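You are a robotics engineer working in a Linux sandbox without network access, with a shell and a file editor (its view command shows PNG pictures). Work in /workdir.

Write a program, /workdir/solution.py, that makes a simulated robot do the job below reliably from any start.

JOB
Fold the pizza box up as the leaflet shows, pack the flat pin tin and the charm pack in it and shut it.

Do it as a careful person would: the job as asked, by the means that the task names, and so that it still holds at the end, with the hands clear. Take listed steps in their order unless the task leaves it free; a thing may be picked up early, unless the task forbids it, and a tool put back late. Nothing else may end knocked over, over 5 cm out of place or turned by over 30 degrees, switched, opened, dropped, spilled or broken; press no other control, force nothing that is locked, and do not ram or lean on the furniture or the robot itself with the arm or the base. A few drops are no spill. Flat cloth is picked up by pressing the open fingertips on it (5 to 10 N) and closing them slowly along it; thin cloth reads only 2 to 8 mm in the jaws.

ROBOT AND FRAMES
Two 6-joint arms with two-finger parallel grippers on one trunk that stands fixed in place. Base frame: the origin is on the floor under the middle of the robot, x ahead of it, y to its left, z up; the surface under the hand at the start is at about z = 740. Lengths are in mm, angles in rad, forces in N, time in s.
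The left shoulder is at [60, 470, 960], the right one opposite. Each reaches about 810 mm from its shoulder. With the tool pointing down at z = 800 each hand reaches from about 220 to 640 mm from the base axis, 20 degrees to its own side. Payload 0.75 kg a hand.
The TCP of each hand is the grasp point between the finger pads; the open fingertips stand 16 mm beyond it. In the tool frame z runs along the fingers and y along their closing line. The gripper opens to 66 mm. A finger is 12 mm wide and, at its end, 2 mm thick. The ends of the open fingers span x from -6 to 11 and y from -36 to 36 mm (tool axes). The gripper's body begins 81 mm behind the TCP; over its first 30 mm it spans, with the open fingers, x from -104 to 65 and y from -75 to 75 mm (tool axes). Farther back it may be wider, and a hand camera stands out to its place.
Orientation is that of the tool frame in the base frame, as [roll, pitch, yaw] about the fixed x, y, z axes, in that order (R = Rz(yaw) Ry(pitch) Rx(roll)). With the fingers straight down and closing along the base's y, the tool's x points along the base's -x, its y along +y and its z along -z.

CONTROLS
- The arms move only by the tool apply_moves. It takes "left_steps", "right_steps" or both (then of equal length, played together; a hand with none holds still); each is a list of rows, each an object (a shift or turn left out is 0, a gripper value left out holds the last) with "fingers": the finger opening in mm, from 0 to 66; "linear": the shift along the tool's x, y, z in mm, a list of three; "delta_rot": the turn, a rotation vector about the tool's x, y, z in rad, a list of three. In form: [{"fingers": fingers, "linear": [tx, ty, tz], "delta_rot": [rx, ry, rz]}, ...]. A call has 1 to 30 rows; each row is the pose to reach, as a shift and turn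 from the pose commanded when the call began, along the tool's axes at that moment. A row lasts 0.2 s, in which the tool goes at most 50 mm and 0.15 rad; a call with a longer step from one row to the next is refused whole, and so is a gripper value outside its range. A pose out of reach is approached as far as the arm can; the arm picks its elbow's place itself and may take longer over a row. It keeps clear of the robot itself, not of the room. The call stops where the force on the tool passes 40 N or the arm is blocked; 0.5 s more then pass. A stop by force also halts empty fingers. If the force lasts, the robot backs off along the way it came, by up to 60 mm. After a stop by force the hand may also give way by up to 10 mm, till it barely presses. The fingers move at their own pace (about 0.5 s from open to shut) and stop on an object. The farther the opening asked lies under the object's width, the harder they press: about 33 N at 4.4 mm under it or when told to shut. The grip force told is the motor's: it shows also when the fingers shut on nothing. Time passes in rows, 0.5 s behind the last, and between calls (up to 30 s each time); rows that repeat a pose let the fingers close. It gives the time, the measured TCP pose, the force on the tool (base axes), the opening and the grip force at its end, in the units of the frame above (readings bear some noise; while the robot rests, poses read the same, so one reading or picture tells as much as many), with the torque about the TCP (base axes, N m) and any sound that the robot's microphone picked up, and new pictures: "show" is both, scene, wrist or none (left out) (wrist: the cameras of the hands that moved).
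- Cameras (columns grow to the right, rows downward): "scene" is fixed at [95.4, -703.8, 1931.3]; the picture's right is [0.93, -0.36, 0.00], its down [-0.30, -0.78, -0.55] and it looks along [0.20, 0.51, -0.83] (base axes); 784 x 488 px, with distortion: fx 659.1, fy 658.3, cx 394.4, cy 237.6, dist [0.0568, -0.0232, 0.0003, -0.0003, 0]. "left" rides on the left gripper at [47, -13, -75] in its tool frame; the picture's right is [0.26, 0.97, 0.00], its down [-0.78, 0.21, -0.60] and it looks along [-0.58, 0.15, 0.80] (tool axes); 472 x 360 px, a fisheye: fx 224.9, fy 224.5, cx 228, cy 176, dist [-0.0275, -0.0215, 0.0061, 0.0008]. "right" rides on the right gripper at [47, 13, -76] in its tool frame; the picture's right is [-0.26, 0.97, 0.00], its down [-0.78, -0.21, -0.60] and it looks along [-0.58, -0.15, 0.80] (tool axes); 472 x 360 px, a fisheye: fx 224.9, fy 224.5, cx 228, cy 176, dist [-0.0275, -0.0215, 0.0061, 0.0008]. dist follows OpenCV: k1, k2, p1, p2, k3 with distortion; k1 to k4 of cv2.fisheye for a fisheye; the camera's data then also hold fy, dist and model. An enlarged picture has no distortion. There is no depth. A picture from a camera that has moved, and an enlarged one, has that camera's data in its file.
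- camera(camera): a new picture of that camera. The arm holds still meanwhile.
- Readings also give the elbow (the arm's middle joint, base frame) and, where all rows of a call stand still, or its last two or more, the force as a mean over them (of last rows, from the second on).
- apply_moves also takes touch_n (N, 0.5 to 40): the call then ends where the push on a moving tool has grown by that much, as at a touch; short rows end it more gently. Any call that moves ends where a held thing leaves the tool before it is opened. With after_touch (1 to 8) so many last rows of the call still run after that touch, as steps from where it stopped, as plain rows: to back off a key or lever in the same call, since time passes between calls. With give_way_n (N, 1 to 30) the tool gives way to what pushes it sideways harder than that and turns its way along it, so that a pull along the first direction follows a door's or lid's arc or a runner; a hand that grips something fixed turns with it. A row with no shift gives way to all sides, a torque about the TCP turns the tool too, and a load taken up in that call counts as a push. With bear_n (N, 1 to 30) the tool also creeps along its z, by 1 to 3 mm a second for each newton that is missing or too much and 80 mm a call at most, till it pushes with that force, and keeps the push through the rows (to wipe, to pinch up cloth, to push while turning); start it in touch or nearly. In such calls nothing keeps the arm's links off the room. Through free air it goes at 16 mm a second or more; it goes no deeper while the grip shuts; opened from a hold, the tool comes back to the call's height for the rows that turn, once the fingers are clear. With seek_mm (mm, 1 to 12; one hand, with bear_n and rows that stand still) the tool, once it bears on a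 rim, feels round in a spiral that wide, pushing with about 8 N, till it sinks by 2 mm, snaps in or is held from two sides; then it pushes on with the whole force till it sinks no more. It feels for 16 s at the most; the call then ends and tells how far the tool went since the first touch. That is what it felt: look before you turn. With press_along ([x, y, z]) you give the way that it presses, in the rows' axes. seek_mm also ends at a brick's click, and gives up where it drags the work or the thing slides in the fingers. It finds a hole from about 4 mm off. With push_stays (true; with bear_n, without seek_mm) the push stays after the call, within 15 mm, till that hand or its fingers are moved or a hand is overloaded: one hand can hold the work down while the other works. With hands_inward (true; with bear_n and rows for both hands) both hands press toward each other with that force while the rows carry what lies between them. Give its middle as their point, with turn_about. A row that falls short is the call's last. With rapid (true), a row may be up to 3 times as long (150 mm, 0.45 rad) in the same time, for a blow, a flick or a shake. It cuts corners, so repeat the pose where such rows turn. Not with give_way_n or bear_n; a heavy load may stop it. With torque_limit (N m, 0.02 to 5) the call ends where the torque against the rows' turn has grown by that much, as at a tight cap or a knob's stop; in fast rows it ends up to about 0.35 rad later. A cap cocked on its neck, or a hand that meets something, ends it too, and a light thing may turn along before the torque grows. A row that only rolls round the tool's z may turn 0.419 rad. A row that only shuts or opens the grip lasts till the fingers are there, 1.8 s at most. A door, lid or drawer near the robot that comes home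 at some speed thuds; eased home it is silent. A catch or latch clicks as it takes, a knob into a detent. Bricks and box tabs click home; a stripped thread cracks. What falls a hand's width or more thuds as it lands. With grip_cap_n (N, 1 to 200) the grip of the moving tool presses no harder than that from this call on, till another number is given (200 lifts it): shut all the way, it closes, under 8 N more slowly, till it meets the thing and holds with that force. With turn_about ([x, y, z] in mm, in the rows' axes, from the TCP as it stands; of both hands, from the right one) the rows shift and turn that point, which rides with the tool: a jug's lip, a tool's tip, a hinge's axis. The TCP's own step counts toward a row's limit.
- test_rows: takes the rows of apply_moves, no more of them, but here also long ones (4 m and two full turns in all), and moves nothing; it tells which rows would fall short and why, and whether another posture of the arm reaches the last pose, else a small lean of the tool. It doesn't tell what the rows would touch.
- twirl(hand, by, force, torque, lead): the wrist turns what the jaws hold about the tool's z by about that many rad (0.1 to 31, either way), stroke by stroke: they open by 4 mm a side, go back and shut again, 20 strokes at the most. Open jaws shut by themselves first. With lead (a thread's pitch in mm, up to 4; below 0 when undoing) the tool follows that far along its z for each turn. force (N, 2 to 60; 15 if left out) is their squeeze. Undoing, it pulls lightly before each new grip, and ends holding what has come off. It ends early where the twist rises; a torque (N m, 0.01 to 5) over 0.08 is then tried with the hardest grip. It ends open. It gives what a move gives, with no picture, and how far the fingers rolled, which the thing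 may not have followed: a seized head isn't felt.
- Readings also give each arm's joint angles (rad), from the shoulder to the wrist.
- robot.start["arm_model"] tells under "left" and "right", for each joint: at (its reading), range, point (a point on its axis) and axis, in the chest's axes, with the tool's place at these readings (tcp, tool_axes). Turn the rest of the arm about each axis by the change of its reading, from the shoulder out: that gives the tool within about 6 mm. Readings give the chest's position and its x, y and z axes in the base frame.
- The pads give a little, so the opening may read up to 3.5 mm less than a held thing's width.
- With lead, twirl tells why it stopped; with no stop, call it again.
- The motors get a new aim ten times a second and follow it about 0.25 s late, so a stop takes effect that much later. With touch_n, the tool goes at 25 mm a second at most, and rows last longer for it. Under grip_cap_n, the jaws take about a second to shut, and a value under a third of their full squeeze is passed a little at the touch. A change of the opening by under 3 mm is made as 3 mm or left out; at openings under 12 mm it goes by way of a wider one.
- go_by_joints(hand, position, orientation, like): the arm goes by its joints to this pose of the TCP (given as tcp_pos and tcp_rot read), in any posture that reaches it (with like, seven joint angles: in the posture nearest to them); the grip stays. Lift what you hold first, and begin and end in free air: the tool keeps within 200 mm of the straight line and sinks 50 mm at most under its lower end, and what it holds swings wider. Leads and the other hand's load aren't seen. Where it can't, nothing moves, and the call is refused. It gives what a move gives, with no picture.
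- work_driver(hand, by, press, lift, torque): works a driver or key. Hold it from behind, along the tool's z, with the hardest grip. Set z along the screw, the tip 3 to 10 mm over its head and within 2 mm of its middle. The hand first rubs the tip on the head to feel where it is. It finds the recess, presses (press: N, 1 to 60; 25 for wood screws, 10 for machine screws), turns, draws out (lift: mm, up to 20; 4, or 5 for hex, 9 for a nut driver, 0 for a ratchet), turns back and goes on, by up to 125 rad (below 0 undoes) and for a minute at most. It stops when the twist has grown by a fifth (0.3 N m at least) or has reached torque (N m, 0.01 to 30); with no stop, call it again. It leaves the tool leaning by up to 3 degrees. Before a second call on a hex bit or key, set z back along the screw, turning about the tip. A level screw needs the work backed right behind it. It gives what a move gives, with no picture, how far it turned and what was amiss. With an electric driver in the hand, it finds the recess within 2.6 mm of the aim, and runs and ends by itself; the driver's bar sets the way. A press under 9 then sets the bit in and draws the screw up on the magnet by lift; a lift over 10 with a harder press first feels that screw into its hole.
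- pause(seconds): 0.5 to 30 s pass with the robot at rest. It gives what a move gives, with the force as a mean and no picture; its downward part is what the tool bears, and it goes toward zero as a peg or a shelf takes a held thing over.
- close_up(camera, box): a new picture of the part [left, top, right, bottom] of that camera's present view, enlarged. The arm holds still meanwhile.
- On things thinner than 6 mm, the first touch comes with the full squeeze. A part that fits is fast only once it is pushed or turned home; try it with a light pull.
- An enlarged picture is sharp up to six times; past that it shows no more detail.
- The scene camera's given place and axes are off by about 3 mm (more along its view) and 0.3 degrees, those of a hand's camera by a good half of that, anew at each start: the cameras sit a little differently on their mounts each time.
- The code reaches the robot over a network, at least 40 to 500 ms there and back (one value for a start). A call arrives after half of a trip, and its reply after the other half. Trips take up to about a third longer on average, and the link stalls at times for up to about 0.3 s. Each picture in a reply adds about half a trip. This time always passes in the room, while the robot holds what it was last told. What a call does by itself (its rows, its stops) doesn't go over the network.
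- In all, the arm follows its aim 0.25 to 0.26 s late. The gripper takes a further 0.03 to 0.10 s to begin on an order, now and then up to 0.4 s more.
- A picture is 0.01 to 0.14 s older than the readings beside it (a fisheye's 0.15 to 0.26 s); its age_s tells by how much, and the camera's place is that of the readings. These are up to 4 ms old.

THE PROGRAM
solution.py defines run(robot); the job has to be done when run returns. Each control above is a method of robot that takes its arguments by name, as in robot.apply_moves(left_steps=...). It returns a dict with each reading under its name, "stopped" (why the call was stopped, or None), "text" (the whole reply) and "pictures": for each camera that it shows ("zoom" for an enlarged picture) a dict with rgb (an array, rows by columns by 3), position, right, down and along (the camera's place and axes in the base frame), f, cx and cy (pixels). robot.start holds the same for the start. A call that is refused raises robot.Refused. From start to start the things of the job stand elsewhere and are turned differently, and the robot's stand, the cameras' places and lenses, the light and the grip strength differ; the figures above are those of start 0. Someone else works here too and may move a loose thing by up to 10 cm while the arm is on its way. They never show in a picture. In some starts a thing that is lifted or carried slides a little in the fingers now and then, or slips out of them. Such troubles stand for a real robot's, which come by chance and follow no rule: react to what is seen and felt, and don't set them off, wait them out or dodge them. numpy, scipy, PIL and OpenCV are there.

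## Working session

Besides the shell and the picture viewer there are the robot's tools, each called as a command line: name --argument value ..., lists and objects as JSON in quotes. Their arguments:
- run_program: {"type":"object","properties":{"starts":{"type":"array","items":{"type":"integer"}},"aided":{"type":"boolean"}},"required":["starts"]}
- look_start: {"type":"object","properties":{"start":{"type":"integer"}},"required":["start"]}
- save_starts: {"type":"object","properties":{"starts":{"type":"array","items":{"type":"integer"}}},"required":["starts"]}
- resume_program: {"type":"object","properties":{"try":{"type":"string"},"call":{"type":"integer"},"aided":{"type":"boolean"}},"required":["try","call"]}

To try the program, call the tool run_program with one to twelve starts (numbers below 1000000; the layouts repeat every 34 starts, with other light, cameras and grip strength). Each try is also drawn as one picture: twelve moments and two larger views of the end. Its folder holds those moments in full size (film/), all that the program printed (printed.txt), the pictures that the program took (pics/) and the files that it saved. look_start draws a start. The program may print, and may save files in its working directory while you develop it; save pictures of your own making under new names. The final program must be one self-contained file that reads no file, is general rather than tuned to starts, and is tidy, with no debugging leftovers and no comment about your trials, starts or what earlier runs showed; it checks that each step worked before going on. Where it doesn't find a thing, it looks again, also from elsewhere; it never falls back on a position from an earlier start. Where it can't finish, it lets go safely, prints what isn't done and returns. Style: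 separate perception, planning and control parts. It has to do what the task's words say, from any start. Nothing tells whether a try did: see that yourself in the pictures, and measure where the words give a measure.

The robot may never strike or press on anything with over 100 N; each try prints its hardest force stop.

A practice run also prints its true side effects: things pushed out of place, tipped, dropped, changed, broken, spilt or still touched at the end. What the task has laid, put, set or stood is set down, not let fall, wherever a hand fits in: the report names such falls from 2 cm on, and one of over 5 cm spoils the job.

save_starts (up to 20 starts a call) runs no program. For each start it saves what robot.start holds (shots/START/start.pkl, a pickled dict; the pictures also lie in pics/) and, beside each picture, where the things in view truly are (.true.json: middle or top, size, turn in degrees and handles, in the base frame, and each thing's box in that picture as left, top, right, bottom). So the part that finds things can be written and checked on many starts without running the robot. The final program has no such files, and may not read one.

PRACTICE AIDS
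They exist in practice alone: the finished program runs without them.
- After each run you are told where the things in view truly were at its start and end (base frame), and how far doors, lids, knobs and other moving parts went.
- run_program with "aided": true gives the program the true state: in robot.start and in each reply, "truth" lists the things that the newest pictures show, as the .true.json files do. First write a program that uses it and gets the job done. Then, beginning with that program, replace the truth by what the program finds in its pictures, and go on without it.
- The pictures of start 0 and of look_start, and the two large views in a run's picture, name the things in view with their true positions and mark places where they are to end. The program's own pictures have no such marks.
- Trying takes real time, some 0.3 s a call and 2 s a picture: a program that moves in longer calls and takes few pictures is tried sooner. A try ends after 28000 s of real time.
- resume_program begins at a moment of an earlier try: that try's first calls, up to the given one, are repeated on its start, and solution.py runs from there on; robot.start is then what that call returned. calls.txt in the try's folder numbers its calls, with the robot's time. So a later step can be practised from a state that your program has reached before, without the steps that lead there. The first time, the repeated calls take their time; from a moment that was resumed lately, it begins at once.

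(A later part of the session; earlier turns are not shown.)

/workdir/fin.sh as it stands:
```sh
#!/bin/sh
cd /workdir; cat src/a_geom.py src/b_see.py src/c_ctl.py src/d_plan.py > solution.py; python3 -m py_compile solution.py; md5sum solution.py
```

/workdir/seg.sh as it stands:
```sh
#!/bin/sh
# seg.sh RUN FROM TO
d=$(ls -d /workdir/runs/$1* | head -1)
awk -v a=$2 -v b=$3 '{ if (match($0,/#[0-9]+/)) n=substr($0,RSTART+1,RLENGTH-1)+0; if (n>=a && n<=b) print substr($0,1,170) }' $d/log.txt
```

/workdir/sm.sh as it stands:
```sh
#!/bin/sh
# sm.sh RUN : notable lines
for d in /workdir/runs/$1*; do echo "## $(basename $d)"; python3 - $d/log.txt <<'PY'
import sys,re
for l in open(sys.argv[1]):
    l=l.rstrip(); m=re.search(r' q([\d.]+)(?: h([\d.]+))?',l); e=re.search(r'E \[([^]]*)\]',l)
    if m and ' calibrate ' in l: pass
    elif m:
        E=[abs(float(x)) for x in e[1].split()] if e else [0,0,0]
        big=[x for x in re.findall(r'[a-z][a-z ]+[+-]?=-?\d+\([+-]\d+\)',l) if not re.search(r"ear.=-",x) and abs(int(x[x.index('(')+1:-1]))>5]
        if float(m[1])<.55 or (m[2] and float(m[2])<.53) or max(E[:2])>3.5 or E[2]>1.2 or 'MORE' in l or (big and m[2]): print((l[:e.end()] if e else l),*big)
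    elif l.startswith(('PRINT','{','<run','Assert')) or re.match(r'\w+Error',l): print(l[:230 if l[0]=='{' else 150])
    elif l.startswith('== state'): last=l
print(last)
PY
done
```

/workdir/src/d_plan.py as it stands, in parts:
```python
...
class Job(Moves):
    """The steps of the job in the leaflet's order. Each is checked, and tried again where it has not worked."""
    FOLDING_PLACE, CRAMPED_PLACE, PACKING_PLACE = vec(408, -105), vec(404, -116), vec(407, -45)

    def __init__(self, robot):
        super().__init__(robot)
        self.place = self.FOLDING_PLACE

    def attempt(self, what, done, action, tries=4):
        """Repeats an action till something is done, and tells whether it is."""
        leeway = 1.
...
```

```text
truly, at the start (base frame, mm): pizza box middle [440.0, -140.0, 741.0], turned 180.0 degrees; flat pin tin middle [403.0, 229.0, 756.0], turned -120.0 degrees; pizza box inside top [440.0, -142.0, 743.0], turned 180.0 degrees; charm pack middle [487.0, 188.0, 756.0], turned -111.0 degrees; pizza box right back ear middle [324.0, -261.0, 741.0], turned to 0.0 degrees (shut 90.0, open 0.0); pizza box right side middle [324.0, -140.0, 741.0], turned to 0.0 degrees (shut 90.0, open 0.0); pizza box back wall middle [440.0, -262.0, 741.0], turned to -0.0 degrees (shut 90.0, open 0.0); pizza box right front ear middle [324.0, -18.0, 741.0], turned to -0.0 degrees (shut 90.0, open 0.0); pizza box right lid wing middle [334.0, -381.0, 741.0], turned to 0.0 degrees (shut 90.0, open 0.0); pizza box lid middle [440.0, -378.0, 741.0], turned to 0.0 degrees (shut 90.0, open 0.0); pizza box left back ear middle [556.0, -261.0, 741.0], turned to 0.0 degrees (shut 90.0, open 0.0); pizza box left side middle [556.0, -140.0, 741.0], turned to 0.0 degrees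 (shut 90.0, open 0.0); pizza box front wall middle [440.0, -19.0, 741.0], turned to -0.0 degrees (shut 90.0, open 0.0); pizza box inner wall middle [440.0, 36.0, 741.0], turned to 0.0 degrees (shut 90.0, open 0.0); pizza box wall top middle [440.0, 9.0, 741.0], turned to -0.0 degrees (shut 90.0, open 0.0); notions board middle [445.0, 209.0, 744.0], turned -116.0 degrees
truly, at the end (base frame, mm): notions board middle [446.0, 208.0, 744.0], turned -116.0 degrees; pizza box wall top middle [411.0, 51.0, 790.0], turned to 93.9 degrees (shut 90.0, open 0.0); pizza box front wall middle [411.0, 54.0, 766.0], turned to 89.4 degrees (shut 90.0, open 0.0); pizza box inner wall middle [411.0, 47.0, 766.0], turned to 85.3 degrees (shut 90.0, open 0.0); pizza box lid middle [410.0, -50.0, 789.0], turned to 93.3 degrees (shut 90.0, open 0.0); pizza box right side middle [318.0, -42.0, 766.0], turned to 89.8 degrees (shut 90.0, open 0.0); pizza box right lid wing middle [324.0, -46.0, 770.0], turned to 93.5 degrees (shut 90.0, open 0.0); pizza box back wall middle [409.0, -140.0, 766.0], turned to 87.5 degrees (shut 90.0, open 0.0); pizza box left side middle [502.0, -44.0, 766.0], turned to 90.0 degrees (shut 90.0, open 0.0)
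truly, parts that move: pizza box right back ear turns from 90 (shut) to 0 (open) degrees: 0 at the start, -35 to 160.9 on the way, 89.4 at the end; pizza box right side turns from 90 (shut) to 0 (open) degrees: 0 at the start, -0.4 to 150.9 on the way, 89.8 at the end; pizza box back wall turns from 90 (shut) to 0 (open) degrees: -0 at the start, -0.3 to 90.5 on the way, 87.5 at the end; pizza box right front ear turns from 90 (shut) to 0 (open) degrees: -0 at the start, -34.6 to 163.2 on the way, 89.6 at the end; pizza box right lid wing turns from 90 (shut) to 0 (open) degrees: 0 at the start, 0 to 172 on the way, 93.5 at the end; pizza box lid turns from 90 (shut) to 0 (open) degrees: 0 at the start, -0.9 to 93.3 on the way, 93.3 at the end; pizza box left back ear turns from 90 (shut) to 0 (open) degrees: 0 at the start, -33.5 to 162.9 on the way, 89.4 at the end; pizza box left side turns from 90 (shut) to 0 (open) degrees: 0 at the start, 0 to 150.3 on the way, 90 at the end

start 2026: the program ran to its end; ended at 819 s after 373 calls; force stops 0; side effects: none; picture: runs/147_start2026/film.png
truly, at the start (base frame, mm): pizza box middle [440.0, -140.0, 741.0], turned -180.0 degrees; flat pin tin middle [329.0, 186.0, 756.0], turned -75.0 degrees; pizza box inside top [440.0, -142.0, 743.0], turned -180.0 degrees; charm pack middle [417.0, 217.0, 756.0], turned -66.0 degrees; pizza box right side middle [324.0, -140.0, 741.0], turned to 0.0 degrees (shut 90.0, open 0.0); pizza box right back ear middle [324.0, -261.0, 741.0], turned to 0.0 degrees (shut 90.0, open 0.0); pizza box right front ear middle [324.0, -18.0, 741.0], turned to -0.0 degrees (shut 90.0, open 0.0); pizza box front wall middle [440.0, -19.0, 741.0], turned to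 -0.0 degrees (shut 90.0, open 0.0); pizza box back wall middle [440.0, -262.0, 741.0], turned to -0.0 degrees (shut 90.0, open 0.0); notions board middle [373.0, 201.0, 744.0], turned -71.0 degrees; pizza box wall top middle [440.0, 9.0, 741.0], turned to -0.0 degrees (shut 90.0, open 0.0); pizza box inner wall middle [440.0, 36.0, 741.0], turned to 0.0 degrees (shut 90.0, open 0.0); pizza box left side middle [556.0, -140.0, 741.0], turned to 0.0 degrees (shut 90.0, open 0.0); pizza box right lid wing middle [334.0, -381.0, 741.0], turned to 0.0 degrees (shut 90.0, open 0.0); pizza box left back ear middle [556.0, -261.0, 741.0], turned to 0.0 degrees (shut 90.0, open 0.0); pizza box left front ear middle [556.0, -18.0, 741.0], turned to -0.0 degrees (shut 90.0, open 0.0)
truly, at the end (base frame, mm): notions board middle [373.0, 201.0, 744.0], turned -71.0 degrees; pizza box wall top middle [411.0, 54.0, 790.0], turned to 91.1 degrees (shut 90.0, open 0.0); pizza box front wall middle [411.0, 58.0, 766.0], turned to 89.4 degrees (shut 90.0, open 0.0); pizza box inner wall middle [411.0, 50.0, 766.0], turned to 88.1 degrees (shut 90.0, open 0.0); pizza box lid middle [411.0, -46.0, 789.0], turned to 93.3 degrees (shut 90.0, open 0.0); pizza box right side middle [319.0, -40.0, 766.0], turned to 89.4 degrees (shut 90.0, open 0.0); pizza box left side middle [502.0, -39.0, 766.0], turned to 91.1 degrees (shut 90.0, open 0.0); pizza box back wall middle [411.0, -137.0, 766.0], turned to 87.5 degrees (shut 90.0, open 0.0)
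truly, parts that move: pizza box right side turns from 90 (shut) to 0 (open) degrees: 0 at the start, 0 to 150.9 on the way, 89.4 at the end; pizza box right back ear turns from 90 (shut) to 0 (open) degrees: 0 at the start, -34.8 to 161.4 on the way, 89.4 at the end; pizza box right front ear turns from 90 (shut) to 0 (open) degrees: -0 at the start, -34.5 to 163.2 on the way, 89.6 at the end; pizza box front wall turns from 90 (shut) to 0 (open) degrees: -0 at the start, -0 to 90.5 on the way, 89.4 at the end; pizza box back wall turns from 90 (shut) to 0 (open) degrees: -0 at the start, -0 to 90.5 on the way, 87.5 at the end; pizza box wall top turns from 90 (shut) to 0 (open) degrees: -0 at the start, -0 to 97.4 on the way, 91.1 at the end; pizza box inner wall turns from 90 (shut) to 0 (open) degrees: 0 at the start, 0 to 110.4 on the way, 88.1 at the end; pizza box left side turns from 90 (shut) to 0 (open) degrees: 0 at the start, 0 to 150.9 on the way, 91.1 at the end

start 2027: the program ran to its end; ended at 728 s after 356 calls; force stops 0; side effects: none; picture: runs/147_start2027/film.png
truly, at the start (base frame, mm): pizza box middle [390.0, -140.0, 741.0], turned 180.0 degrees; flat pin tin middle [457.0, 183.0, 756.0], turned -13.0 degrees; pizza box inside top [390.0, -142.0, 743.0], turned 180.0 degrees; charm pack middle [472.0, 276.0, 756.0], turned -4.0 degrees; pizza box right side middle [274.0, -140.0, 741.0], turned to 0.0 degrees (shut 90.0, open 0.0); pizza box right back ear middle [274.0, -261.0, 741.0], turned to 0.0 degrees (shut 90.0, open 0.0); pizza box back wall middle [390.0, -262.0, 741.0], turned to -0.0 degrees (shut 90.0, open 0.0); pizza box inner wall middle [390.0, 36.0, 741.0], turned to 0.0 degrees (shut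 90.0, open 0.0); pizza box right front ear middle [274.0, -18.0, 741.0], turned to -0.0 degrees (shut 90.0, open 0.0); pizza box front wall middle [390.0, -19.0, 741.0], turned to -0.0 degrees (shut 90.0, open 0.0); pizza box wall top middle [390.0, 9.0, 741.0], turned to -0.0 degrees (shut 90.0, open 0.0); notions board middle [464.0, 229.0, 744.0], turned -9.0 degrees; pizza box left side middle [506.0, -140.0, 741.0], turned to 0.0 degrees (shut 90.0, open 0.0); pizza box left back ear middle [506.0, -261.0, 741.0], turned to 0.0 degrees (shut 90.0, open 0.0); pizza box left front ear middle [506.0, -18.0, 741.0], turned to -0.0 degrees (shut 90.0, open 0.0); pizza box right lid wing middle [284.0, -381.0, 741.0], turned to 0.0 degrees (shut 90.0, open 0.0)
truly, at the end (base frame, mm): notions board middle [465.0, 229.0, 744.0], turned -9.0 degrees; pizza box wall top middle [404.0, 53.0, 790.0], turned to 92.2 degrees (shut 90.0, open 0.0); pizza box front wall middle [404.0, 56.0, 766.0], turned to 89.4 degrees (shut 90.0, open 0.0); pizza box inner wall middle [404.0, 49.0, 766.0], turned to 87.0 degrees (shut 90.0, open 0.0); pizza box lid flap middle [404.0, 45.0, 769.0], turned to 86.8 degrees (shut 90.0, open 0.0); pizza box lid middle [404.0, -48.0, 790.0], turned to 92.9 degrees (shut 90.0, open 0.0); pizza box right side middle [312.0, -40.0, 766.0], turned to 89.5 degrees (shut 90.0, open 0.0); pizza box right lid wing middle [318.0, -44.0, 771.0], turned to 93.5 degrees (shut 90.0, open 0.0); pizza box back wall middle [403.0, -138.0, 766.0], turned to 87.5 degrees (shut 90.0, open 0.0); pizza box left side middle [495.0, -41.0, 766.0], turned to 89.9 degrees (shut 90.0, open 0.0)
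truly, parts that move: pizza box right side turns from 90 (shut) to 0 (open) degrees: 0 at the start, -0.1 to 151 on the way, 89.5 at the end; pizza box right back ear turns from 90 (shut) to 0 (open) degrees: 0 at the start, -35.3 to 159.8 on the way, 89.4 at the end; pizza box back wall turns from 90 (shut) to 0 (open) degrees: -0 at the start, -0.2 to 90.5 on the way, 87.5 at the end; pizza box inner wall turns from 90 (shut) to 0 (open) degrees: 0 at the start, 0 to 109.1 on the way, 87 at the end; pizza box right front ear turns from 90 (shut) to 0 (open) degrees: -0 at the start, -34.9 to 163.7 on the way, 89.6 at the end; pizza box front wall turns from 90 (shut) to 0 (open) degrees: -0 at the start, -0 to 90.5 on the way, 89.4 at the end; pizza box wall top turns from 90 (shut) to 0 (open) degrees: -0 at the start, -0.1 to 96.9 on the way, 92.2 at the end; pizza box left side turns from 90 (shut) to 0 (open) degrees: 0 at the start, 0 to 153.3 on the way, 89.9 at the end

start 2028: the program ran to its end; ended at 777 s after 364 calls; force stops 1, the hardest at 40 N; side effects: none; picture: runs/147_start2028/film.png
truly, at the start (base frame, mm): pizza box middle [440.0, -40.0, 741.0], turned -180.0 degrees; flat pin tin middle [493.0, 300.0, 756.0], turned -125.0 degrees; pizza box inside top [440.0, -42.0, 743.0], turned -180.0 degrees; charm pack middle [574.0, 252.0, 756.0], turned -116.0 degrees; pizza box right side middle [324.0, -40.0, 741.0], turned to 0.0 degrees (shut 90.0, open 0.0); pizza box right back ear middle [324.0, -161.0, 741.0], turned to 0.0 degrees (shut 90.0, open 0.0); notions board middle [533.0, 276.0, 744.0], turned -121.0 degrees; pizza box right front ear middle [324.0, 82.0, 741.0], turned to -0.0 degrees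 (shut 90.0, open 0.0); pizza box back wall middle [440.0, -162.0, 741.0], turned to -0.0 degrees (shut 90.0, open 0.0); pizza box inner wall middle [440.0, 136.0, 741.0], turned to 0.0 degrees (shut 90.0, open 0.0); pizza box right lid wing middle [334.0, -281.0, 741.0], turned to 0.0 degrees (shut 90.0, open 0.0); pizza box front wall middle [440.0, 81.0, 741.0], turned to -0.0 degrees (shut 90.0, open 0.0); pizza box wall top middle [440.0, 109.0, 741.0], turned to -0.0 degrees (shut 90.0, open 0.0); pizza box lid middle [440.0, -278.0, 741.0], turned to 0.0 degrees (shut 90.0, open 0.0); pizza box left side middle [556.0, -40.0, 741.0], turned to 0.0 degrees (shut 90.0, open 0.0); pizza box left front ear middle [556.0, 82.0, 741.0], turned to -0.0 degrees (shut 90.0, open 0.0)
truly, at the end (base frame, mm): pizza box wall top middle [402.0, 62.0, 790.0], turned to 93.3 degrees (shut 90.0, open 0.0); pizza box front wall middle [402.0, 65.0, 766.0], turned to 89.4 degrees (shut 90.0, open 0.0); pizza box inner wall middle [402.0, 58.0, 766.0], turned to 85.9 degrees (shut 90.0, open 0.0); notions board middle [535.0, 275.0, 744.0], turned -121.0 degrees; pizza box lid middle [403.0, -39.0, 789.0], turned to 93.4 degrees (shut 90.0, open 0.0); pizza box right side middle [311.0, -32.0, 766.0], turned to 89.7 degrees (shut 90.0, open 0.0); pizza box right lid wing middle [317.0, -36.0, 770.0], turned to 94.0 degrees (shut 90.0, open 0.0); pizza box left side middle [494.0, -31.0, 766.0], turned to 90.5 degrees (shut 90.0, open 0.0); pizza box back wall middle [403.0, -129.0, 766.0], turned to 87.5 degrees (shut 90.0, open 0.0)
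truly, parts that move: pizza box right side turns from 90 (shut) to 0 (open) degrees: 0 at the start, 0 to 150.8 on the way, 89.7 at the end; pizza box right back ear turns from 90 (shut) to 0 (open) degrees: 0 at the start, -34.3 to 160.8 on the way, 89.4 at the end; pizza box right front ear turns from 90 (shut) to 0 (open) degrees: -0 at the start, -34 to 161.7 on the way, 89.6 at the end; pizza box back wall turns from 90 (shut) to 0 (open) degrees: -0 at the start, -0 to 90.5 on the way, 87.5 at the end; pizza box inner wall turns from 90 (shut) to 0 (open) degrees: 0 at the start, 0 to 111.1 on the way, 85.9 at the end; pizza box right lid wing turns from 90 (shut) to 0 (open) degrees: 0 at the start, -0.2 to 172 on the way, 94 at the end; pizza box front wall turns from 90 (shut) to 0 (open) degrees: -0 at the start, -0 to 90.5 on the way, 89.4 at the end; pizza box wall top turns from 90 (shut) to 0 (open) degrees: -0 at the start, -0 to 97.6 on the way, 93.3 at the end
Trying again to crease the side walls: stopped in row 21 (right hand): the force on the tool passed its limit

start 2029: the program ran to its end; ended at 870 s after 365 calls; force stops 0; side effects: none; picture: runs/147_start2029/film.png
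truly, at the start (base frame, mm): pizza box middle [440.0, -40.0, 741.0], turned -180.0 degrees; flat pin tin middle [344.0, 293.0, 756.0], turned -42.0 degrees; pizza box inside top [440.0, -42.0, 743.0], turned -180.0 degrees; charm pack middle [401.0, 367.0, 756.0], turned -33.0 degrees; notions board middle [372.0, 330.0, 744.0], turned -38.0 degrees; pizza box right side middle [324.0, -40.0, 741.0], turned to 0.0 degrees (shut 90.0, open 0.0); pizza box inner wall middle [440.0, 136.0, 741.0], turned to 0.0 degrees (shut 90.0, open 0.0); pizza box right back ear middle [324.0, -161.0, 741.0], turned to 0.0 degrees (shut 90.0, open 0.0); pizza box right front ear middle [324.0, 82.0, 741.0], turned to -0.0 degrees (shut 90.0, open 0.0); pizza box wall top middle [440.0, 109.0, 741.0], turned to -0.0 degrees (shut 90.0, open 0.0); pizza box back wall middle [440.0, -162.0, 741.0], turned to -0.0 degrees (shut 90.0, open 0.0); pizza box front wall middle [440.0, 81.0, 741.0], turned to -0.0 degrees (shut 90.0, open 0.0); pizza box right lid wing middle [334.0, -281.0, 741.0], turned to 0.0 degrees (shut 90.0, open 0.0); pizza box left front ear middle [556.0, 82.0, 741.0], turned to -0.0 degrees (shut 90.0, open 0.0); pizza box lid middle [440.0, -278.0, 741.0], turned to 0.0 degrees (shut 90.0, open 0.0); pizza box left side middle [556.0, -40.0, 741.0], turned to 0.0 degrees (shut 90.0, open 0.0)
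truly, at the end (base frame, mm): pizza box middle [407.0, -42.0, 741.0], turned 180.0 degrees; notions board middle [382.0, 325.0, 744.0], turned -38.0 degrees; pizza box wall top middle [407.0, 52.0, 790.0], turned to 92.9 degrees (shut 90.0, open 0.0); pizza box front wall middle [407.0, 55.0, 766.0], turned to 89.4 degrees (shut 90.0, open 0.0); pizza box right front ear middle [344.0, 52.0, 766.0], turned to 89.6 degrees (shut 90.0, open 0.0); pizza box inner wall middle [407.0, 48.0, 766.0], turned to 86.3 degrees (shut 90.0, open 0.0); pizza box lid middle [407.0, -49.0, 789.0], turned to 93.6 degrees (shut 90.0, open 0.0); pizza box right side middle [315.0, -41.0, 766.0], turned to 89.6 degrees (shut 90.0, open 0.0); pizza box right lid wing middle [321.0, -46.0, 769.0], turned to 94.3 degrees (shut 90.0, open 0.0); pizza box left side middle [498.0, -42.0, 766.0], turned to 91.2 degrees (shut 90.0, open 0.0); pizza box back wall middle [407.0, -139.0, 766.0], turned to 87.5 degrees (shut 90.0, open 0.0)
truly, parts that move: pizza box right side turns from 90 (shut) to 0 (open) degrees: 0 at the start, 0 to 151.8 on the way, 89.6 at the end; pizza box inner wall turns from 90 (shut) to 0 (open) degrees: 0 at the start, 0 to 110.5 on the way, 86.3 at the end; pizza box right back ear turns from 90 (shut) to 0 (open) degrees: 0 at the start, -38.6 to 162.3 on the way, 89.4 at the end; pizza box right front ear turns from 90 (shut) to 0 (open) degrees: -0 at the start, -38.2 to 164.4 on the way, 89.6 at the end; pizza box wall top turns from 90 (shut) to 0 (open) degrees: -0 at the start, -0 to 97.6 on the way, 92.9 at the end; pizza box back wall turns from 90 (shut) to 0 (open) degrees: -0 at the start, -0 to 90.5 on the way, 87.5 at the end; pizza box front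 wall turns from 90 (shut) to 0 (open) degrees: -0 at the start, -0 to 90.5 on the way, 89.4 at the end; pizza box right lid wing turns from 90 (shut) to 0 (open) degrees: 0 at the start, 0 to 172 on the way, 94.3 at the end

start 2030: the program ran to its end; ended at 758 s after 374 calls; force stops 0; side effects: none; picture: runs/147_start2030/film.png
truly, at the start (base frame, mm): pizza box middle [390.0, -40.0, 741.0], turned 180.0 degrees; flat pin tin middle [404.0, 375.0, 756.0], turned -177.0 degrees; pizza box inside top [390.0, -42.0, 743.0], turned 180.0 degrees; charm pack middle [415.0, 282.0, 756.0], turned -168.0 degrees; notions board middle [409.0, 328.0, 744.0], turned -173.0 degrees; pizza box inner wall middle [390.0, 136.0, 741.0], turned to 0.0 degrees (shut 90.0, open 0.0); pizza box wall top middle [390.0, 109.0, 741.0], turned to -0.0 degrees (shut 90.0, open 0.0); pizza box front wall middle [390.0, 81.0, 741.0], turned to -0.0 degrees (shut 90.0, open 0.0); pizza box right front ear middle [274.0, 82.0, 741.0], turned to -0.0 degrees (shut 90.0, open 0.0); pizza box right side middle [274.0, -40.0, 741.0], turned to 0.0 degrees (shut 90.0, open 0.0); pizza box left front ear middle [506.0, 82.0, 741.0], turned to -0.0 degrees (shut 90.0, open 0.0); pizza box right back ear middle [274.0, -161.0, 741.0], turned to 0.0 degrees (shut 90.0, open 0.0); pizza box back wall middle [390.0, -162.0, 741.0], turned to -0.0 degrees (shut 90.0, open 0.0); pizza box left side middle [506.0, -40.0, 741.0], turned to 0.0 degrees (shut 90.0, open 0.0); pizza box right lid wing middle [284.0, -281.0, 741.0], turned to 0.0 degrees (shut 90.0, open 0.0); pizza box left back ear middle [506.0, -161.0, 741.0], turned to 0.0 degrees (shut 90.0, open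 0.0)
truly, at the end (base frame, mm): notions board middle [414.0, 327.0, 744.0], turned -174.0 degrees; pizza box wall top middle [405.0, 59.0, 791.0], turned to 90.3 degrees (shut 90.0, open 0.0); pizza box front wall middle [405.0, 62.0, 766.0], turned to 89.4 degrees (shut 90.0, open 0.0); pizza box inner wall middle [405.0, 55.0, 766.0], turned to 88.8 degrees (shut 90.0, open 0.0); pizza box lid middle [405.0, -42.0, 788.0], turned to 94.1 degrees (shut 90.0, open 0.0); pizza box right side middle [314.0, -35.0, 766.0], turned to 89.5 degrees (shut 90.0, open 0.0); pizza box right lid wing middle [319.0, -39.0, 769.0], turned to 93.5 degrees (shut 90.0, open 0.0); pizza box back wall middle [406.0, -132.0, 766.0], turned to 87.6 degrees (shut 90.0, open 0.0); pizza box left side middle [497.0, -34.0, 766.0], turned to 90.0 degrees (shut 90.0, open 0.0)
truly, parts that move: pizza box inner wall turns from 90 (shut) to 0 (open) degrees: 0 at the start, 0 to 109.2 on the way, 88.8 at the end; pizza box wall top turns from 90 (shut) to 0 (open) degrees: -0 at the start, -0.1 to 97.1 on the way, 90.3 at the end; pizza box front wall turns from 90 (shut) to 0 (open) degrees: -0 at the start, -0 to 90.5 on the way, 89.4 at the end; pizza box right front ear turns from 90 (shut) to 0 (open) degrees: -0 at the start, -39.8 to 161.2 on the way, 90.7 at the end; pizza box right side turns from 90 (shut) to 0 (open) degrees: 0 at the start, -0.5 to 152 on the way, 89.5 at the end; pizza box left front ear turns from 90 (shut) to 0 (open) degrees: -0 at the start, -38.1 to 164.1 on the way, 89.6 at the end; pizza box right back ear turns from 90 (shut) to 0 (open) degrees: 0 at the start, -40.2 to 162.3 on the way, 89.5 at the end; pizza box back wall turns from 90 (shut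) to 0 (open) degrees: -0 at the start, -0.1 to 90.5 on the way, 87.6 at the end

start 2031: the program ran to its end; ended at 769 s after 357 calls; force stops 0; side effects: none; picture: runs/147_start2031/film.png
truly, at the start (base frame, mm): pizza box middle [440.0, -140.0, 741.0], turned -180.0 degrees; flat pin tin middle [333.0, 183.0, 756.0], turned -88.0 degrees; pizza box inside top [440.0, -142.0, 743.0], turned -180.0 degrees; charm pack middle [426.0, 192.0, 756.0], turned -79.0 degrees; notions board middle [380.0, 188.0, 744.0], turned -84.0 degrees; pizza box inner wall middle [440.0, 36.0, 741.0], turned to 0.0 degrees (shut 90.0, open 0.0); pizza box wall top middle [440.0, 9.0, 741.0], turned to -0.0 degrees (shut 90.0, open 0.0); pizza box front wall middle [440.0, -19.0, 741.0], turned to -0.0 degrees (shut 90.0, open 0.0); pizza box right front ear middle [324.0, -18.0, 741.0], turned to -0.0 degrees (shut 90.0, open 0.0); pizza box left front ear middle [556.0, -18.0, 741.0], turned to -0.0 degrees (shut 90.0, open 0.0); pizza box right side middle [324.0, -140.0, 741.0], turned to 0.0 degrees (shut 90.0, open 0.0); pizza box right back ear middle [324.0, -261.0, 741.0], turned to 0.0 degrees (shut 90.0, open 0.0); pizza box left side middle [556.0, -140.0, 741.0], turned to 0.0 degrees (shut 90.0, open 0.0); pizza box back wall middle [440.0, -262.0, 741.0], turned to -0.0 degrees (shut 90.0, open 0.0); pizza box right lid wing middle [334.0, -381.0, 741.0], turned to 0.0 degrees (shut 90.0, open 0.0)
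truly, at the end (base frame, mm): notions board middle [380.0, 187.0, 744.0], turned -84.0 degrees; pizza box wall top middle [410.0, 51.0, 790.0], turned to 94.1 degrees (shut 90.0, open 0.0); pizza box front wall middle [410.0, 55.0, 766.0], turned to 89.4 degrees (shut 90.0, open 0.0); pizza box right front ear middle [348.0, 52.0, 766.0], turned to 89.6 degrees (shut 90.0, open 0.0); pizza box inner wall middle [410.0, 48.0, 766.0], turned to 85.1 degrees (shut 90.0, open 0.0); pizza box lid flap middle [410.0, 43.0, 766.0], turned to 85.9 degrees (shut 90.0, open 0.0); pizza box lid middle [409.0, -49.0, 788.0], turned to 93.8 degrees (shut 90.0, open 0.0); pizza box right side middle [318.0, -41.0, 766.0], turned to 89.8 degrees (shut 90.0, open 0.0); pizza box right lid wing middle [323.0, -46.0, 769.0], turned to 91.1 degrees (shut 90.0, open 0.0); pizza box back wall middle [409.0, -140.0, 766.0], turned to 87.5 degrees (shut 90.0, open 0.0); pizza box left side middle [501.0, -43.0, 766.0], turned to 90.1 degrees (shut 90.0, open 0.0)
truly, parts that move: pizza box inner wall turns from 90 (shut) to 0 (open) degrees: 0 at the start, 0 to 108.7 on the way, 85.1 at the end; pizza box wall top turns from 90 (shut) to 0 (open) degrees: -0 at the start, -0.1 to 96.7 on the way, 94.1 at the end; pizza box front wall turns from 90 (shut) to 0 (open) degrees: -0 at the start, -0 to 90.5 on the way, 89.4 at the end; pizza box right front ear turns from 90 (shut) to 0 (open) degrees: -0 at the start, -35.7 to 164 on the way, 89.6 at the end; pizza box left front ear turns from 90 (shut) to 0 (open) degrees: -0 at the start, -50.2 to 163.5 on the way, 89.6 at the end; pizza box right side turns from 90 (shut) to 0 (open) degrees: 0 at the start, -0.4 to 151.3 on the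 way, 89.8 at the end; pizza box right back ear turns from 90 (shut) to 0 (open) degrees: 0 at the start, -36.1 to 162.8 on the way, 89.4 at the end; pizza box left side turns from 90 (shut) to 0 (open) degrees: 0 at the start, 0 to 155.1 on the way, 90.1 at the end

start 2032: the program ran to its end; ended at 762 s after 391 calls; force stops 0; side effects: none; picture: runs/147_start2032/film.png
truly, at the start (base frame, mm): pizza box middle [440.0, -40.0, 741.0], turned 180.0 degrees; flat pin tin middle [447.0, 371.0, 756.0], turned 160.0 degrees; pizza box inside top [440.0, -42.0, 743.0], turned 180.0 degrees; charm pack middle [420.0, 281.0, 756.0], turned 169.0 degrees; pizza box right side middle [324.0, -40.0, 741.0], turned to 0.0 degrees (shut 90.0, open 0.0); pizza box right front ear middle [324.0, 82.0, 741.0], turned to -0.0 degrees (shut 90.0, open 0.0); pizza box right back ear middle [324.0, -161.0, 741.0], turned to 0.0 degrees (shut 90.0, open 0.0); pizza box front wall middle [440.0, 81.0, 741.0], turned to -0.0 degrees (shut 90.0, open 0.0); pizza box back wall middle [440.0, -162.0, 741.0], turned to -0.0 degrees (shut 90.0, open 0.0); pizza box wall top middle [440.0, 109.0, 741.0], turned to -0.0 degrees (shut 90.0, open 0.0); notions board middle [433.0, 326.0, 744.0], turned 164.0 degrees; pizza box inner wall middle [440.0, 136.0, 741.0], turned to 0.0 degrees (shut 90.0, open 0.0); pizza box right lid wing middle [334.0, -281.0, 741.0], turned to 0.0 degrees (shut 90.0, open 0.0); pizza box left side middle [556.0, -40.0, 741.0], turned to 0.0 degrees (shut 90.0, open 0.0); pizza box lid middle [440.0, -278.0, 741.0], turned to 0.0 degrees (shut 90.0, open 0.0); pizza box left front ear middle [556.0, 82.0, 741.0], turned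 to -0.0 degrees (shut 90.0, open 0.0)
truly, at the end (base frame, mm): notions board middle [435.0, 325.0, 744.0], turned 163.0 degrees; pizza box wall top middle [402.0, 50.0, 790.0], turned to 92.0 degrees (shut 90.0, open 0.0); pizza box front wall middle [402.0, 53.0, 766.0], turned to 89.4 degrees (shut 90.0, open 0.0); pizza box inner wall middle [402.0, 46.0, 766.0], turned to 87.2 degrees (shut 90.0, open 0.0); pizza box lid middle [402.0, -51.0, 789.0], turned to 93.5 degrees (shut 90.0, open 0.0); pizza box right side middle [311.0, -44.0, 766.0], turned to 89.5 degrees (shut 90.0, open 0.0); pizza box right lid wing middle [316.0, -48.0, 770.0], turned to 92.6 degrees (shut 90.0, open 0.0); pizza box back wall middle [402.0, -141.0, 766.0], turned to 87.5 degrees (shut 90.0, open 0.0); pizza box left side middle [494.0, -44.0, 766.0], turned to 90.3 degrees (shut 90.0, open 0.0)
truly, parts that move: pizza box right side turns from 90 (shut) to 0 (open) degrees: 0 at the start, 0 to 150.4 on the way, 89.5 at the end; pizza box right front ear turns from 90 (shut) to 0 (open) degrees: -0 at the start, -32.5 to 162.8 on the way, 89.6 at the end; pizza box right back ear turns from 90 (shut) to 0 (open) degrees: 0 at the start, -32.9 to 163.5 on the way, 90 at the end; pizza box front wall turns from 90 (shut) to 0 (open) degrees: -0 at the start, -0 to 90.5 on the way, 89.4 at the end; pizza box back wall turns from 90 (shut) to 0 (open) degrees: -0 at the start, -0 to 90.5 on the way, 87.5 at the end; pizza box wall top turns from 90 (shut) to 0 (open) degrees: -0 at the start, -0 to 97.4 on the way, 92 at the end; pizza box inner wall turns from 90 (shut) to 0 (open) degrees: 0 at the start, 0 to 109.9 on the way, 87.2 at the end; pizza box right lid wing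 turns from 90 (shut) to 0 (open) degrees: 0 at the start, 0 to 172 on the way, 92.6 at the end
Trying again to pack the charm pack: the jaws missed the charm pack

start 2033: the program ran to its end; ended at 696 s after 343 calls; force stops 0; side effects: none; picture: runs/147_start2033/film.png
truly, at the start (base frame, mm): pizza box middle [390.0, -90.0, 741.0], turned -180.0 degrees; flat pin tin middle [434.0, 212.0, 756.0], turned -87.0 degrees; pizza box inside top [390.0, -92.0, 743.0], turned -180.0 degrees; charm pack middle [527.0, 223.0, 756.0], turned -78.0 degrees; pizza box right side middle [274.0, -90.0, 741.0], turned to 0.0 degrees (shut 90.0, open 0.0); pizza box right back ear middle [274.0, -211.0, 741.0], turned to 0.0 degrees (shut 90.0, open 0.0); pizza box back wall middle [390.0, -212.0, 741.0], turned to -0.0 degrees (shut 90.0, open 0.0); pizza box right front ear middle [274.0, 32.0, 741.0], turned to -0.0 degrees (shut 90.0, open 0.0); pizza box front wall middle [390.0, 31.0, 741.0], turned to -0.0 degrees (shut 90.0, open 0.0); pizza box left side middle [506.0, -90.0, 741.0], turned to 0.0 degrees (shut 90.0, open 0.0); pizza box left back ear middle [506.0, -211.0, 741.0], turned to 0.0 degrees (shut 90.0, open 0.0); pizza box right lid wing middle [284.0, -331.0, 741.0], turned to 0.0 degrees (shut 90.0, open 0.0); pizza box lid middle [390.0, -328.0, 741.0], turned to 0.0 degrees (shut 90.0, open 0.0); pizza box wall top middle [390.0, 59.0, 741.0], turned to -0.0 degrees (shut 90.0, open 0.0); notions board middle [480.0, 217.0, 744.0], turned -83.0 degrees; pizza box inner wall middle [390.0, 86.0, 741.0], turned to 0.0 degrees (shut 90.0, open 0.0)
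truly, at the end (base frame, mm): notions board middle [480.0, 217.0, 744.0], turned -83.0 degrees; pizza box wall top middle [407.0, 49.0, 790.0], turned to 91.0 degrees (shut 90.0, open 0.0); pizza box front wall middle [407.0, 52.0, 766.0], turned to 89.4 degrees (shut 90.0, open 0.0); pizza box inner wall middle [407.0, 45.0, 766.0], turned to 88.2 degrees (shut 90.0, open 0.0); pizza box lid middle [408.0, -51.0, 789.0], turned to 93.7 degrees (shut 90.0, open 0.0); pizza box right side middle [316.0, -45.0, 766.0], turned to 89.4 degrees (shut 90.0, open 0.0); pizza box right lid wing middle [322.0, -49.0, 769.0], turned to 92.5 degrees (shut 90.0, open 0.0); pizza box back wall middle [409.0, -142.0, 766.0], turned to 87.5 degrees (shut 90.0, open 0.0); pizza box left side middle [499.0, -43.0, 766.0], turned to 89.8 degrees (shut 90.0, open 0.0); pizza box leaflet middle [707.0, -129.0, 873.0], turned -87.0 degrees
truly, parts that move: pizza box right side turns from 90 (shut) to 0 (open) degrees: 0 at the start, -0.1 to 151.3 on the way, 89.4 at the end; pizza box right back ear turns from 90 (shut) to 0 (open) degrees: 0 at the start, -36.1 to 164.1 on the way, 89.4 at the end; pizza box back wall turns from 90 (shut) to 0 (open) degrees: -0 at the start, -0.5 to 90.5 on the way, 87.5 at the end; pizza box right front ear turns from 90 (shut) to 0 (open) degrees: -0 at the start, -35.7 to 165.5 on the way, 89.6 at the end; pizza box front wall turns from 90 (shut) to 0 (open) degrees: -0 at the start, -0 to 90.5 on the way, 89.4 at the end; pizza box left side turns from 90 (shut) to 0 (open) degrees: 0 at the start, 0 to 151.9 on the way, 89.8 at the end; pizza box left back ear turns from 90 (shut) to 0 (open) degrees: 0 at the start, -39 to 164.5 on the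 way, 89.4 at the end; pizza box right lid wing turns from 90 (shut) to 0 (open) degrees: 0 at the start, 0 to 171.5 on the way, 92.5 at the end
```

```bash
cd /workdir && ./sm.sh 147 | grep -v "^== state\|^{" | cut -c1-130; for s in 2028 2032; do grep -B9 -m1 "^PRINT" runs/147_start$s/log.txt | cut -c1-175; done; grep -h "^{" runs/147*/log.txt | grep -o "'back wall': [0-9]*, 'lid': [0-9]*" | tr '\n' ';'; grep -c Traceback runs/147*/log.txt | grep -v ":0"
```

```text
## 147_start2022
  #73 S15 sweep r n247 q0.68 h0.41 T [ 405. -106.] -3.8 E [ 1.9  1.9 -0.3]
  #76 S16 sweep rr n506 q0.69 h0.67 MORE T [ 405. -106.] -3.8 E [ 1.2 -0.  -0.2]
  #165 S35 lift l n270 q0.74 h0.43 T [ 411. -109.] -1.5 E [ 0.1  0.1 -0.1]
  #168 S36 lift ll n640 q0.72 h0.62 MORE T [ 411. -109.] -1.5 E [-0.2  0.1 -0.1]
  #198 S41 latch l n425 q0.61 h0.98 T [ 408. -108.] 0.5 E [-0.5  0.5 -0.5] front ear-=90(-7) front ear+=90(-6)
  #205 S43 press_wall l n348 q0.60 h0.96 T [ 408. -107.] 0.5 E [-1.   0.9 -0.1] front ear-=90(-6) front ear+=90(-7)
  #222 S47 lift_edge r n149 q0.55 T [411. -46.] 0.4 E [-1.2  3.7  0.6]
  #267 S54 sweep r n398 q0.68 h0.50 T [411. -48.] -0.7 E [ 1.3  1.2 -0.4]
  #270 S55 sweep rr n743 q0.66 h0.50 MORE T [411. -48.] -0.7 E [ 0.1  1.2 -0.1]
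  #273 S56 sweep rrr n1206 q0.68 h0.71 MORE T [411. -48.] -0.7 E [ 0.3  0.8 -0.1]
## 147_start2023
  #70 S14 sweep r n262 q0.66 h0.52 T [ 402. -105.] -3.7 E [ 2.2  4.  -0.1]
  #186 S38 latch l n412 q0.72 h0.97 T [ 401. -105.] -0.1 E [ 2.3  1.2 -0.3] front ear-=90(-6)
  #210 S44 lift_edge r n150 q0.61 T [407. -45.] 0.0 E [-0.3  4.9 -0.2]
  #227 S46 twist r n456 q0.73 h0.50 T [408. -45.] 0.3 E [ 0.1  1.4 -0.4]
  #230 S47 twist rr n883 q0.74 h0.53 MORE T [408. -45.] 0.3 E [-0.5  1.1 -0.3]
## 147_start2024
  #197 S41 latch l n415 q0.70 h0.97 T [ 402. -116.] 4.6 E [ 2.4  1.6 -0.2] front ear-=90(-6)
  #204 S43 press_wall l n319 q0.64 h1.00 T [ 402. -116.] 4.6 E [0.5 0.5 0.3] inner wall=84(+6)
  #221 S47 lift_edge r n148 q0.68 T [404. -48.] 0.1 E [-0.6  4.5  0.8]
  #254 S51 twist r n414 q0.77 h0.67 T [404. -48.] 0.1 E [2.5 1.3 0.1] flap=56(+7)
  #266 S54 sweep r n376 q0.68 h0.45 T [403. -50.] -0.9 E [2.3 2.3 0.1] flap=56(+6)
  #269 S55 sweep rr n727 q0.69 h0.42 MORE T [403. -50.] -0.8 E [2.  2.3 0.1] flap=56(+6)
  #272 S56 sweep rrr n1160 q0.71 h0.58 MORE T [403. -50.] -0.8 E [1.7 1.7 0.2]
## 147_start2025
  #158 S33 lift l n272 q0.72 h0.29 T [ 408. -112.] -0.2 E [-0.8  0.7  0.2]
  #161 S34 lift ll n647 q0.78 h0.63 MORE T [ 408. -113.] -0.3 E [-1.2 -0.   0.1]
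  #188 S39 latch l n409 q0.72 h1.00 T [ 405. -112.] 0.8 E [-0.7 -0.9 -0.3] front ear-=90(-6)
  #195 S41 press_wall l n334 q0.75 h1.00 T [ 405. -112.] 0.8 E [-1.3  1.   0.1] inner wall=84(+6)
  #221 S46 lift r n460 q0.58 h0.34 T [409. -44.] 0.5 E [ 0.7 -1.8 -0. ] lid=21(-27)
  #224 S47 lift rr n889 q0.70 h0.65 MORE T [409. -44.] 0.6 E [ 1.5 -0.6 -0.3]
  #232 S48 twist r n454 q0.72 h0.50 T [409. -44.] 0.7 E [ 1.  -0.9 -0.4]
  #235 S49 twist rr n880 q0.72 h0.46 MORE T [409. -44.] 0.6 E [ 0.6 -0.8 -0.2]
  #238 S50 twist rrr n1350 q0.73 h0.64 MORE T [409. -44.] 0.7 E [ 0.9 -1.1 -0.2]
## 147_start2026
  #72 S15 sweep r n258 q0.79 h0.78 T [ 407. -110.] -2.2 E [ 1.9  4.1 -0.3]
  #80 S17 take_wall r n167 q0.71 T [ 408. -112.] -2.2 E [-0.8  3.8 -0.1]
  #226 S48 lift_edge r n146 q0.55 T [410. -44.] 0.6 E [-0.6  4.6  0.7]
  #247 S51 lift r n460 q0.55 h0.26 T [411. -44.] 0.5 E [ 1.  -1.3 -0.6] lid=21(-27)
  #250 S52 lift rr n889 q0.69 h0.63 MORE T [411. -44.] 0.5 E [ 1.1  0.2 -0.4]
## 147_start2027
  #168 S35 lift l n276 q0.70 h0.32 T [ 407. -107.] 3.4 E [ 1.3  1.2 -0.2]
  #171 S36 lift ll n646 q0.70 h0.48 MORE T [ 407. -107.] 3.4 E [ 1.7  1.4 -0.2]
  #174 S37 lift lll n1049 q0.72 h0.64 MORE T [ 407. -107.] 3.4 E [ 1.7  1.6 -0.3]
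  #201 S42 latch l n413 q0.76 h0.99 T [ 406. -106.] 5.0 E [ 2.5  0.8 -0.6] front ear-=90(-6) front ear+=90(-6)
  #208 S44 press_wall l n340 q0.59 h1.00 T [ 406. -106.] 5.1 E [ 1.6  1.4 -0.4] front ear-=90(-6) front ear+=90(-6)
## 147_start2028
PRINT Trying again to crease the side walls: stopped in row 21 (right hand): the force on the tool passed its limit at 40 N (the r
  #55 S12 take_stock lr n783 q0.85 MORE T [412. -98.] -0.9 E [ 1.4 -1.2  0.3]
  #152 S31 turn_ear l n303 q0.74 h0.61 T [411. -99.] -1.6 E [-1.7 -3.6 -0. ]
  #205 S42 latch l n413 q0.72 h0.99 T [408. -96.] -0.1 E [-0.4 -2.4 -0.1] front ear-=90(-6)
  #238 S49 lift r n476 q0.47 h0.23 T [408. -40.] 0.7 E [-2.5  2.2  0.6] lid=20(-20)
  #241 S50 lift rr n889 q0.65 h0.59 MORE T [408. -40.] 0.7 E [-0.7 -1.9 -0.1]
  #298 S60 raise_lid l n338 q0.83 h0.92 T [407. -36.] 0.9 E [-1.  -5.   0.1]
## 147_start2029
  #176 S38 lift l n277 q0.74 h0.33 T [ 407. -104.] 1.6 E [-0.8 -1.5  0. ]
  #179 S39 lift ll n653 q0.74 h0.62 MORE T [ 407. -104.] 1.6 E [-0.9 -1.7  0.1]
  #239 S51 lift r n461 q0.53 h0.32 T [406. -46.] 0.2 E [ 0.9 -0.4  0.3] lid=21(-28)
  #242 S52 lift rr n889 q0.65 h0.61 MORE T [406. -46.] 0.3 E [ 0.2 -1.  -0.1]
## 147_start2030
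  #204 S43 latch l n415 q0.73 h0.95 T [ 410. -105.] 5.3 E [ 2.5  0.  -0.3] front ear-=90(-6)
  #254 S53 twist r n456 q0.71 h0.50 T [407. -44.] -0.0 E [ 0.7  2.4 -0.3]
  #257 S54 twist rr n887 q0.72 h0.79 MORE T [407. -44.] -0.0 E [-0.1  1.  -0.1]
  #306 S63 raise_lid l n313 q0.61 h0.31 T [405. -40.] -0.7 E [ 0.2  2.  -0. ] back wall=20(+7) lid=13(+7)
  #309 S64 raise_lid ll n755 q0.74 h0.73 MORE T [405. -40.] -0.6 E [-0.   1.7 -0.1]
## 147_start2031
  #73 S15 sweep r n256 q0.74 h0.62 T [ 409. -111.] -2.0 E [ 1.1  4.  -0.3]
  #209 S44 press_wall l n328 q0.73 h1.00 T [ 405. -103.] 1.2 E [-0.6  1.9  0.3] inner wall=84(+6)
  #226 S48 lift_edge r n148 q0.64 T [408. -44.] 0.2 E [-0.1  3.8  0.3]
  #292 S59 raise_lid l n325 q0.82 h0.83 T [409. -74.] -0.2 E [ 1.3 32.6  0.2] back wall=63(-43)
## 147_start2032
  #176 S38 lift l n270 q0.79 h0.48 T [ 405. -105.] -3.5 E [-1.1 -1.3 -0.3]
  #179 S39 lift ll n648 q0.79 h0.68 MORE T [ 405. -105.] -3.5 E [-1.  -1.4 -0.3]
  #206 S44 latch l n400 q0.77 h1.00 T [ 400. -103.] -1.3 E [-0.1 -1.2 -0.6] front ear-=90(-6)
  #213 S46 press_wall l n325 q0.77 h0.98 T [ 400. -103.] -1.2 E [-1.7 -0.4 -0.3] front ear-=90(-6)
  #239 S51 lift r n415 q0.64 h0.50 T [406. -48.] 0.5 E [-1.4  2.1  0. ]
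  #242 S52 lift rr n851 q0.63 h0.52 MORE T [406. -48.] 0.5 E [-0.7  1.7 -0.1]
  #245 S53 lift rrr n1336 q0.57 h0.46 MORE T [406. -48.] 0.4 E [-1.8  0.7 -0.4]
PRINT Trying again to pack the charm pack: the jaws missed the charm pack
  #333 S69 take_stock lr n700 q0.72 h0.70 MORE T [405. -45.] 0.8 E [-1.3  0.9 -0.7]
## 147_start2033
  #158 S33 lift l n273 q0.74 h0.43 T [ 404. -107.] -1.0 E [ 0.2 -0.3 -0.3]
  #161 S34 lift ll n644 q0.75 h0.62 MORE T [ 404. -107.] -1.1 E [-0.1 -0.2 -0.3]
  #38 S9 hold r n158 q0.75 T [411. -97.] -1.2 E [ 0.1  0.  -0. ] 
#39 r hold [116. -10.   3.] err [ 0.6 -0.4 -0.9] F [-8. -3. 23.] o 24.4
#40 l go [-148.   20.   70.] err [-2.7  0.6 -4.8] F [-4.  9.  3.] o 49.9
  #42 S10 lift_edge l n292 q0.85 T [412. -97.] -1.2 E [-0.1 -0.9  0.4] 
#43 l lift_edge [-148.   20.    0.] err [-2.  -1.5 -1.6] F [ 0. -4.  3.] o 49.9
#44 l lift_edge [-140.   20.    0.] err [ 0.6  0.4 -0.3] F [-14.  10.   7.] o 51.7
#44 r lift_edge [115. -10.   4.] err [ 0.8 -0.5 -1. ] F [-1. -2. 25.] o 24.4
  !#45 stopped in row 21 (right hand): the force on the tool passed its limit | row 21 (right hand): the force on the tool passed its limit at 40 N (the readings are from afte
#45 l lift_edge [-118.   22.   72.] err [0. 0. 0.] F [ 2. -3.  2.] o 49.9
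PRINT Trying again to crease the side walls: stopped in row 21 (right hand): the force on the tool passed its limit at 40 N (the readings are from after the stop); the command
#311 l pack [ -0.  45. 125.] err [ 0.2  4.3 -0.4] F [ 13. -16.  -2.] o 66.1
  #313 S65 pack l n470 q0.80 T [405. -45.] 0.8 E [-1.2  0.4 -0.4] 
  #315 S66 things [0.84, 0.43, 0.14] [('flat pin tin', [368.0, -47.0, 762.0], [2.0, 3.0], 2)]
#316 l go [ 19. 323.  86.] err [ 0.5  2.1 -1.8] F [ 3. -1.  5.] o 66.1
  #318 S67 things [0.47, 0.94] [('charm pack', [420.0, 278.0, 762.0], [-16.5, -25.5], -3)]
#319 l go [ 21. 323.  86.] err [ 2.3  1.1 -1. ] F [-10.   3.   0.] o 66.1
#320 l pack [ 21. 323.  18.] err [-1.6  1.4 -1.4] F [ 3. -2.  5.] o 66.1
#321 l pack [ 21. 323.   4.] err [-0.6  0.6  6.8] F [-9.  5. 18.] o 66.1
#322 l pack [ 21. 323.  12.] err [-4.4  2.2 -0.1] F [ 7. -2. -7.] o 0.0
PRINT Trying again to pack the charm pack: the jaws missed the charm pack
'back wall': 88, 'lid': 93;'back wall': 89, 'lid': 92;'back wall': 88, 'lid': 93;'back wall': 89, 'lid': 93;'back wall': 89, 'lid': 93;'back wall': 88, 'lid': 93;'back wall': 88, 'lid': 93;'back wall': 88, 'lid': 93;'back wall': 90, 'lid': 92;'back wall': 90, 'lid': 92;'back wall': 90, 'lid': 92;'back wall': 90, 'lid': 92;
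```

```bash
cd /workdir && ./seg.sh 147_start2031 286 308 | grep " S[0-9]\|raise_lid" | cut -c1-150; ./seg.sh 147_start2032 333 345 | grep things | cut -c1-150; sed -i 's/vec(404, -116), vec(407, -45)/vec(404, -116), vec(405, -45)/' src/d_plan.py && ./fin.sh && mkdir -p old/v18 && cp src/*.py old/v18/ && diff <(cat old/v17/a_geom.py old/v17/b_see.py old/v17/c_ctl.py old/v17/d_plan.py) solution.py | grep '^[<>]' | cut -c1-150; python3 -m pyflakes solution.py 2>&1 | head; grep -n "open(\|truth\|pickle\|imwrite" solution.py
```

```text
#288 r raise_lid [  -0. -104.   79.] err [ 0.1  1.2 -0.1] F [-2. -4. -7.] o 0.0
#289 r raise_lid [  -0. -319.   81.] err [-0.6  1.  -0.1] F [-2.  2. -8.] o 0.0
  #292 S59 raise_lid l n325 q0.82 h0.83 T [409. -74.] -0.2 E [ 1.3 32.6  0.2] back wall=63(-43) lid=13(+1)
  #295 S60 things [0.9, 0.94] [('charm pack', [428.0, 193.0, 762.0], [2.0, 1.0], -1), ('flat pin tin', [330.0, 184.0, 762.0], [-2.5, 1.0], 0)]
  #303 S61 pack l n429 q0.82 T [409. -43.] 0.3 E [ 1.6  1.2 -0.1] back wall=20(+0)
  #305 S62 things [0.96, 0.49, 0.13] [('flat pin tin', [371.0, -40.0, 762.0], [0.0, 4.5], -2)]
  #308 S63 things [0.49, 0.94, 0.29] [('charm pack', [425.0, 193.0, 762.0], [-1.0, 1.0], -1)]
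  #336 S70 things [0.5, 0.51] []
  #339 S71 things [0.82, 0.89] [('charm pack', [455.0, 330.0, 762.0], [0.0, -0.5], 0), ('flat pin tin', [366.0, -47.0, 762.0], [0.5, 3.0], -2)]
  #342 S72 things [0.43, 0.92, 0.24] [('charm pack', [455.0, 328.0, 762.0], [0.0, -2.0], 0)]
4cb0fd4f0789d9e1209e9acff344a092  solution.py
> class OutOfReach(Stopped):
>     """A manoeuvre is beyond an arm with the box where it is."""
> 
> 
>     CORNERS = vec(0, 75, -95), vec(0, -75, -95)  # of the gripper's body
>     STAND_FRONT, STAND_TOP = 180., 860.  # bounds of the room that the robot keeps clear round its stand
>     def meets_stand(self, q):
>         p, R = self.chain.forward(q)[:2]
>         return any(x < self.STAND_FRONT and z < self.STAND_TOP for x, _, z in p + self.CORNERS @ R.T)
> 
<             if straight or (q - middle - half < Chain.LOW + .05).any() or (q - middle + half > Chain.HIGH - .02).any():
>             at_limit = (q - middle - half < Chain.LOW + .05).any() or (q - middle + half > Chain.HIGH - .02).any()
>             if straight or at_limit or self.meets_stand(q - middle):
<                 raise Stopped('a pose was out of reach')
>                 raise OutOfReach('a pose was out of reach')
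<     raise Stopped('no posture reaches the place')
>     raise OutOfReach('no posture reaches the place')
<             return first_in_reach(arm, (plan(*p) for p in ((13, 15), (13, 20), (10, 25), (5, 30), (0, 30), (0, 38), (0, 45), (0, 52))))
>             postures = (13, 15), (13, 20), (10, 25), (10, 15), (7, 15), (5, 30), (0, 30), (0, 38), (0, 45), (0, 52)
>             return first_in_reach(arm, (plan(*posture) for posture in postures))
<     FOLDING_PLACE, CRAMPED_PLACE, PACKING_PLACE = vec(405, -105), vec(400, -116), vec(405, -45)
>     FOLDING_PLACE, CRAMPED_PLACE, PACKING_PLACE = vec(408, -105), vec(404, -116), vec(405, -45)
>         leeway = 1.
<                 self.bring_box()
>                 self.bring_box(leeway)
>                 leeway = .4 if isinstance(stop, OutOfReach) else 1.
<     def bring_box(self):
>     def bring_box(self, leeway=1.):
<             if max(norm((o[:2] - self.place) / (14, 9)), abs(B[1, 0]) / rad(5)) > (2.5 if self.lid_is_up() else 1):
>             if max(norm((o[:2] - self.place) / (12, 9)), abs(B[1, 0]) / rad(5)) > leeway * (2.5 if self.lid_is_up() else 1):
python3.13: No module named pyflakes
```

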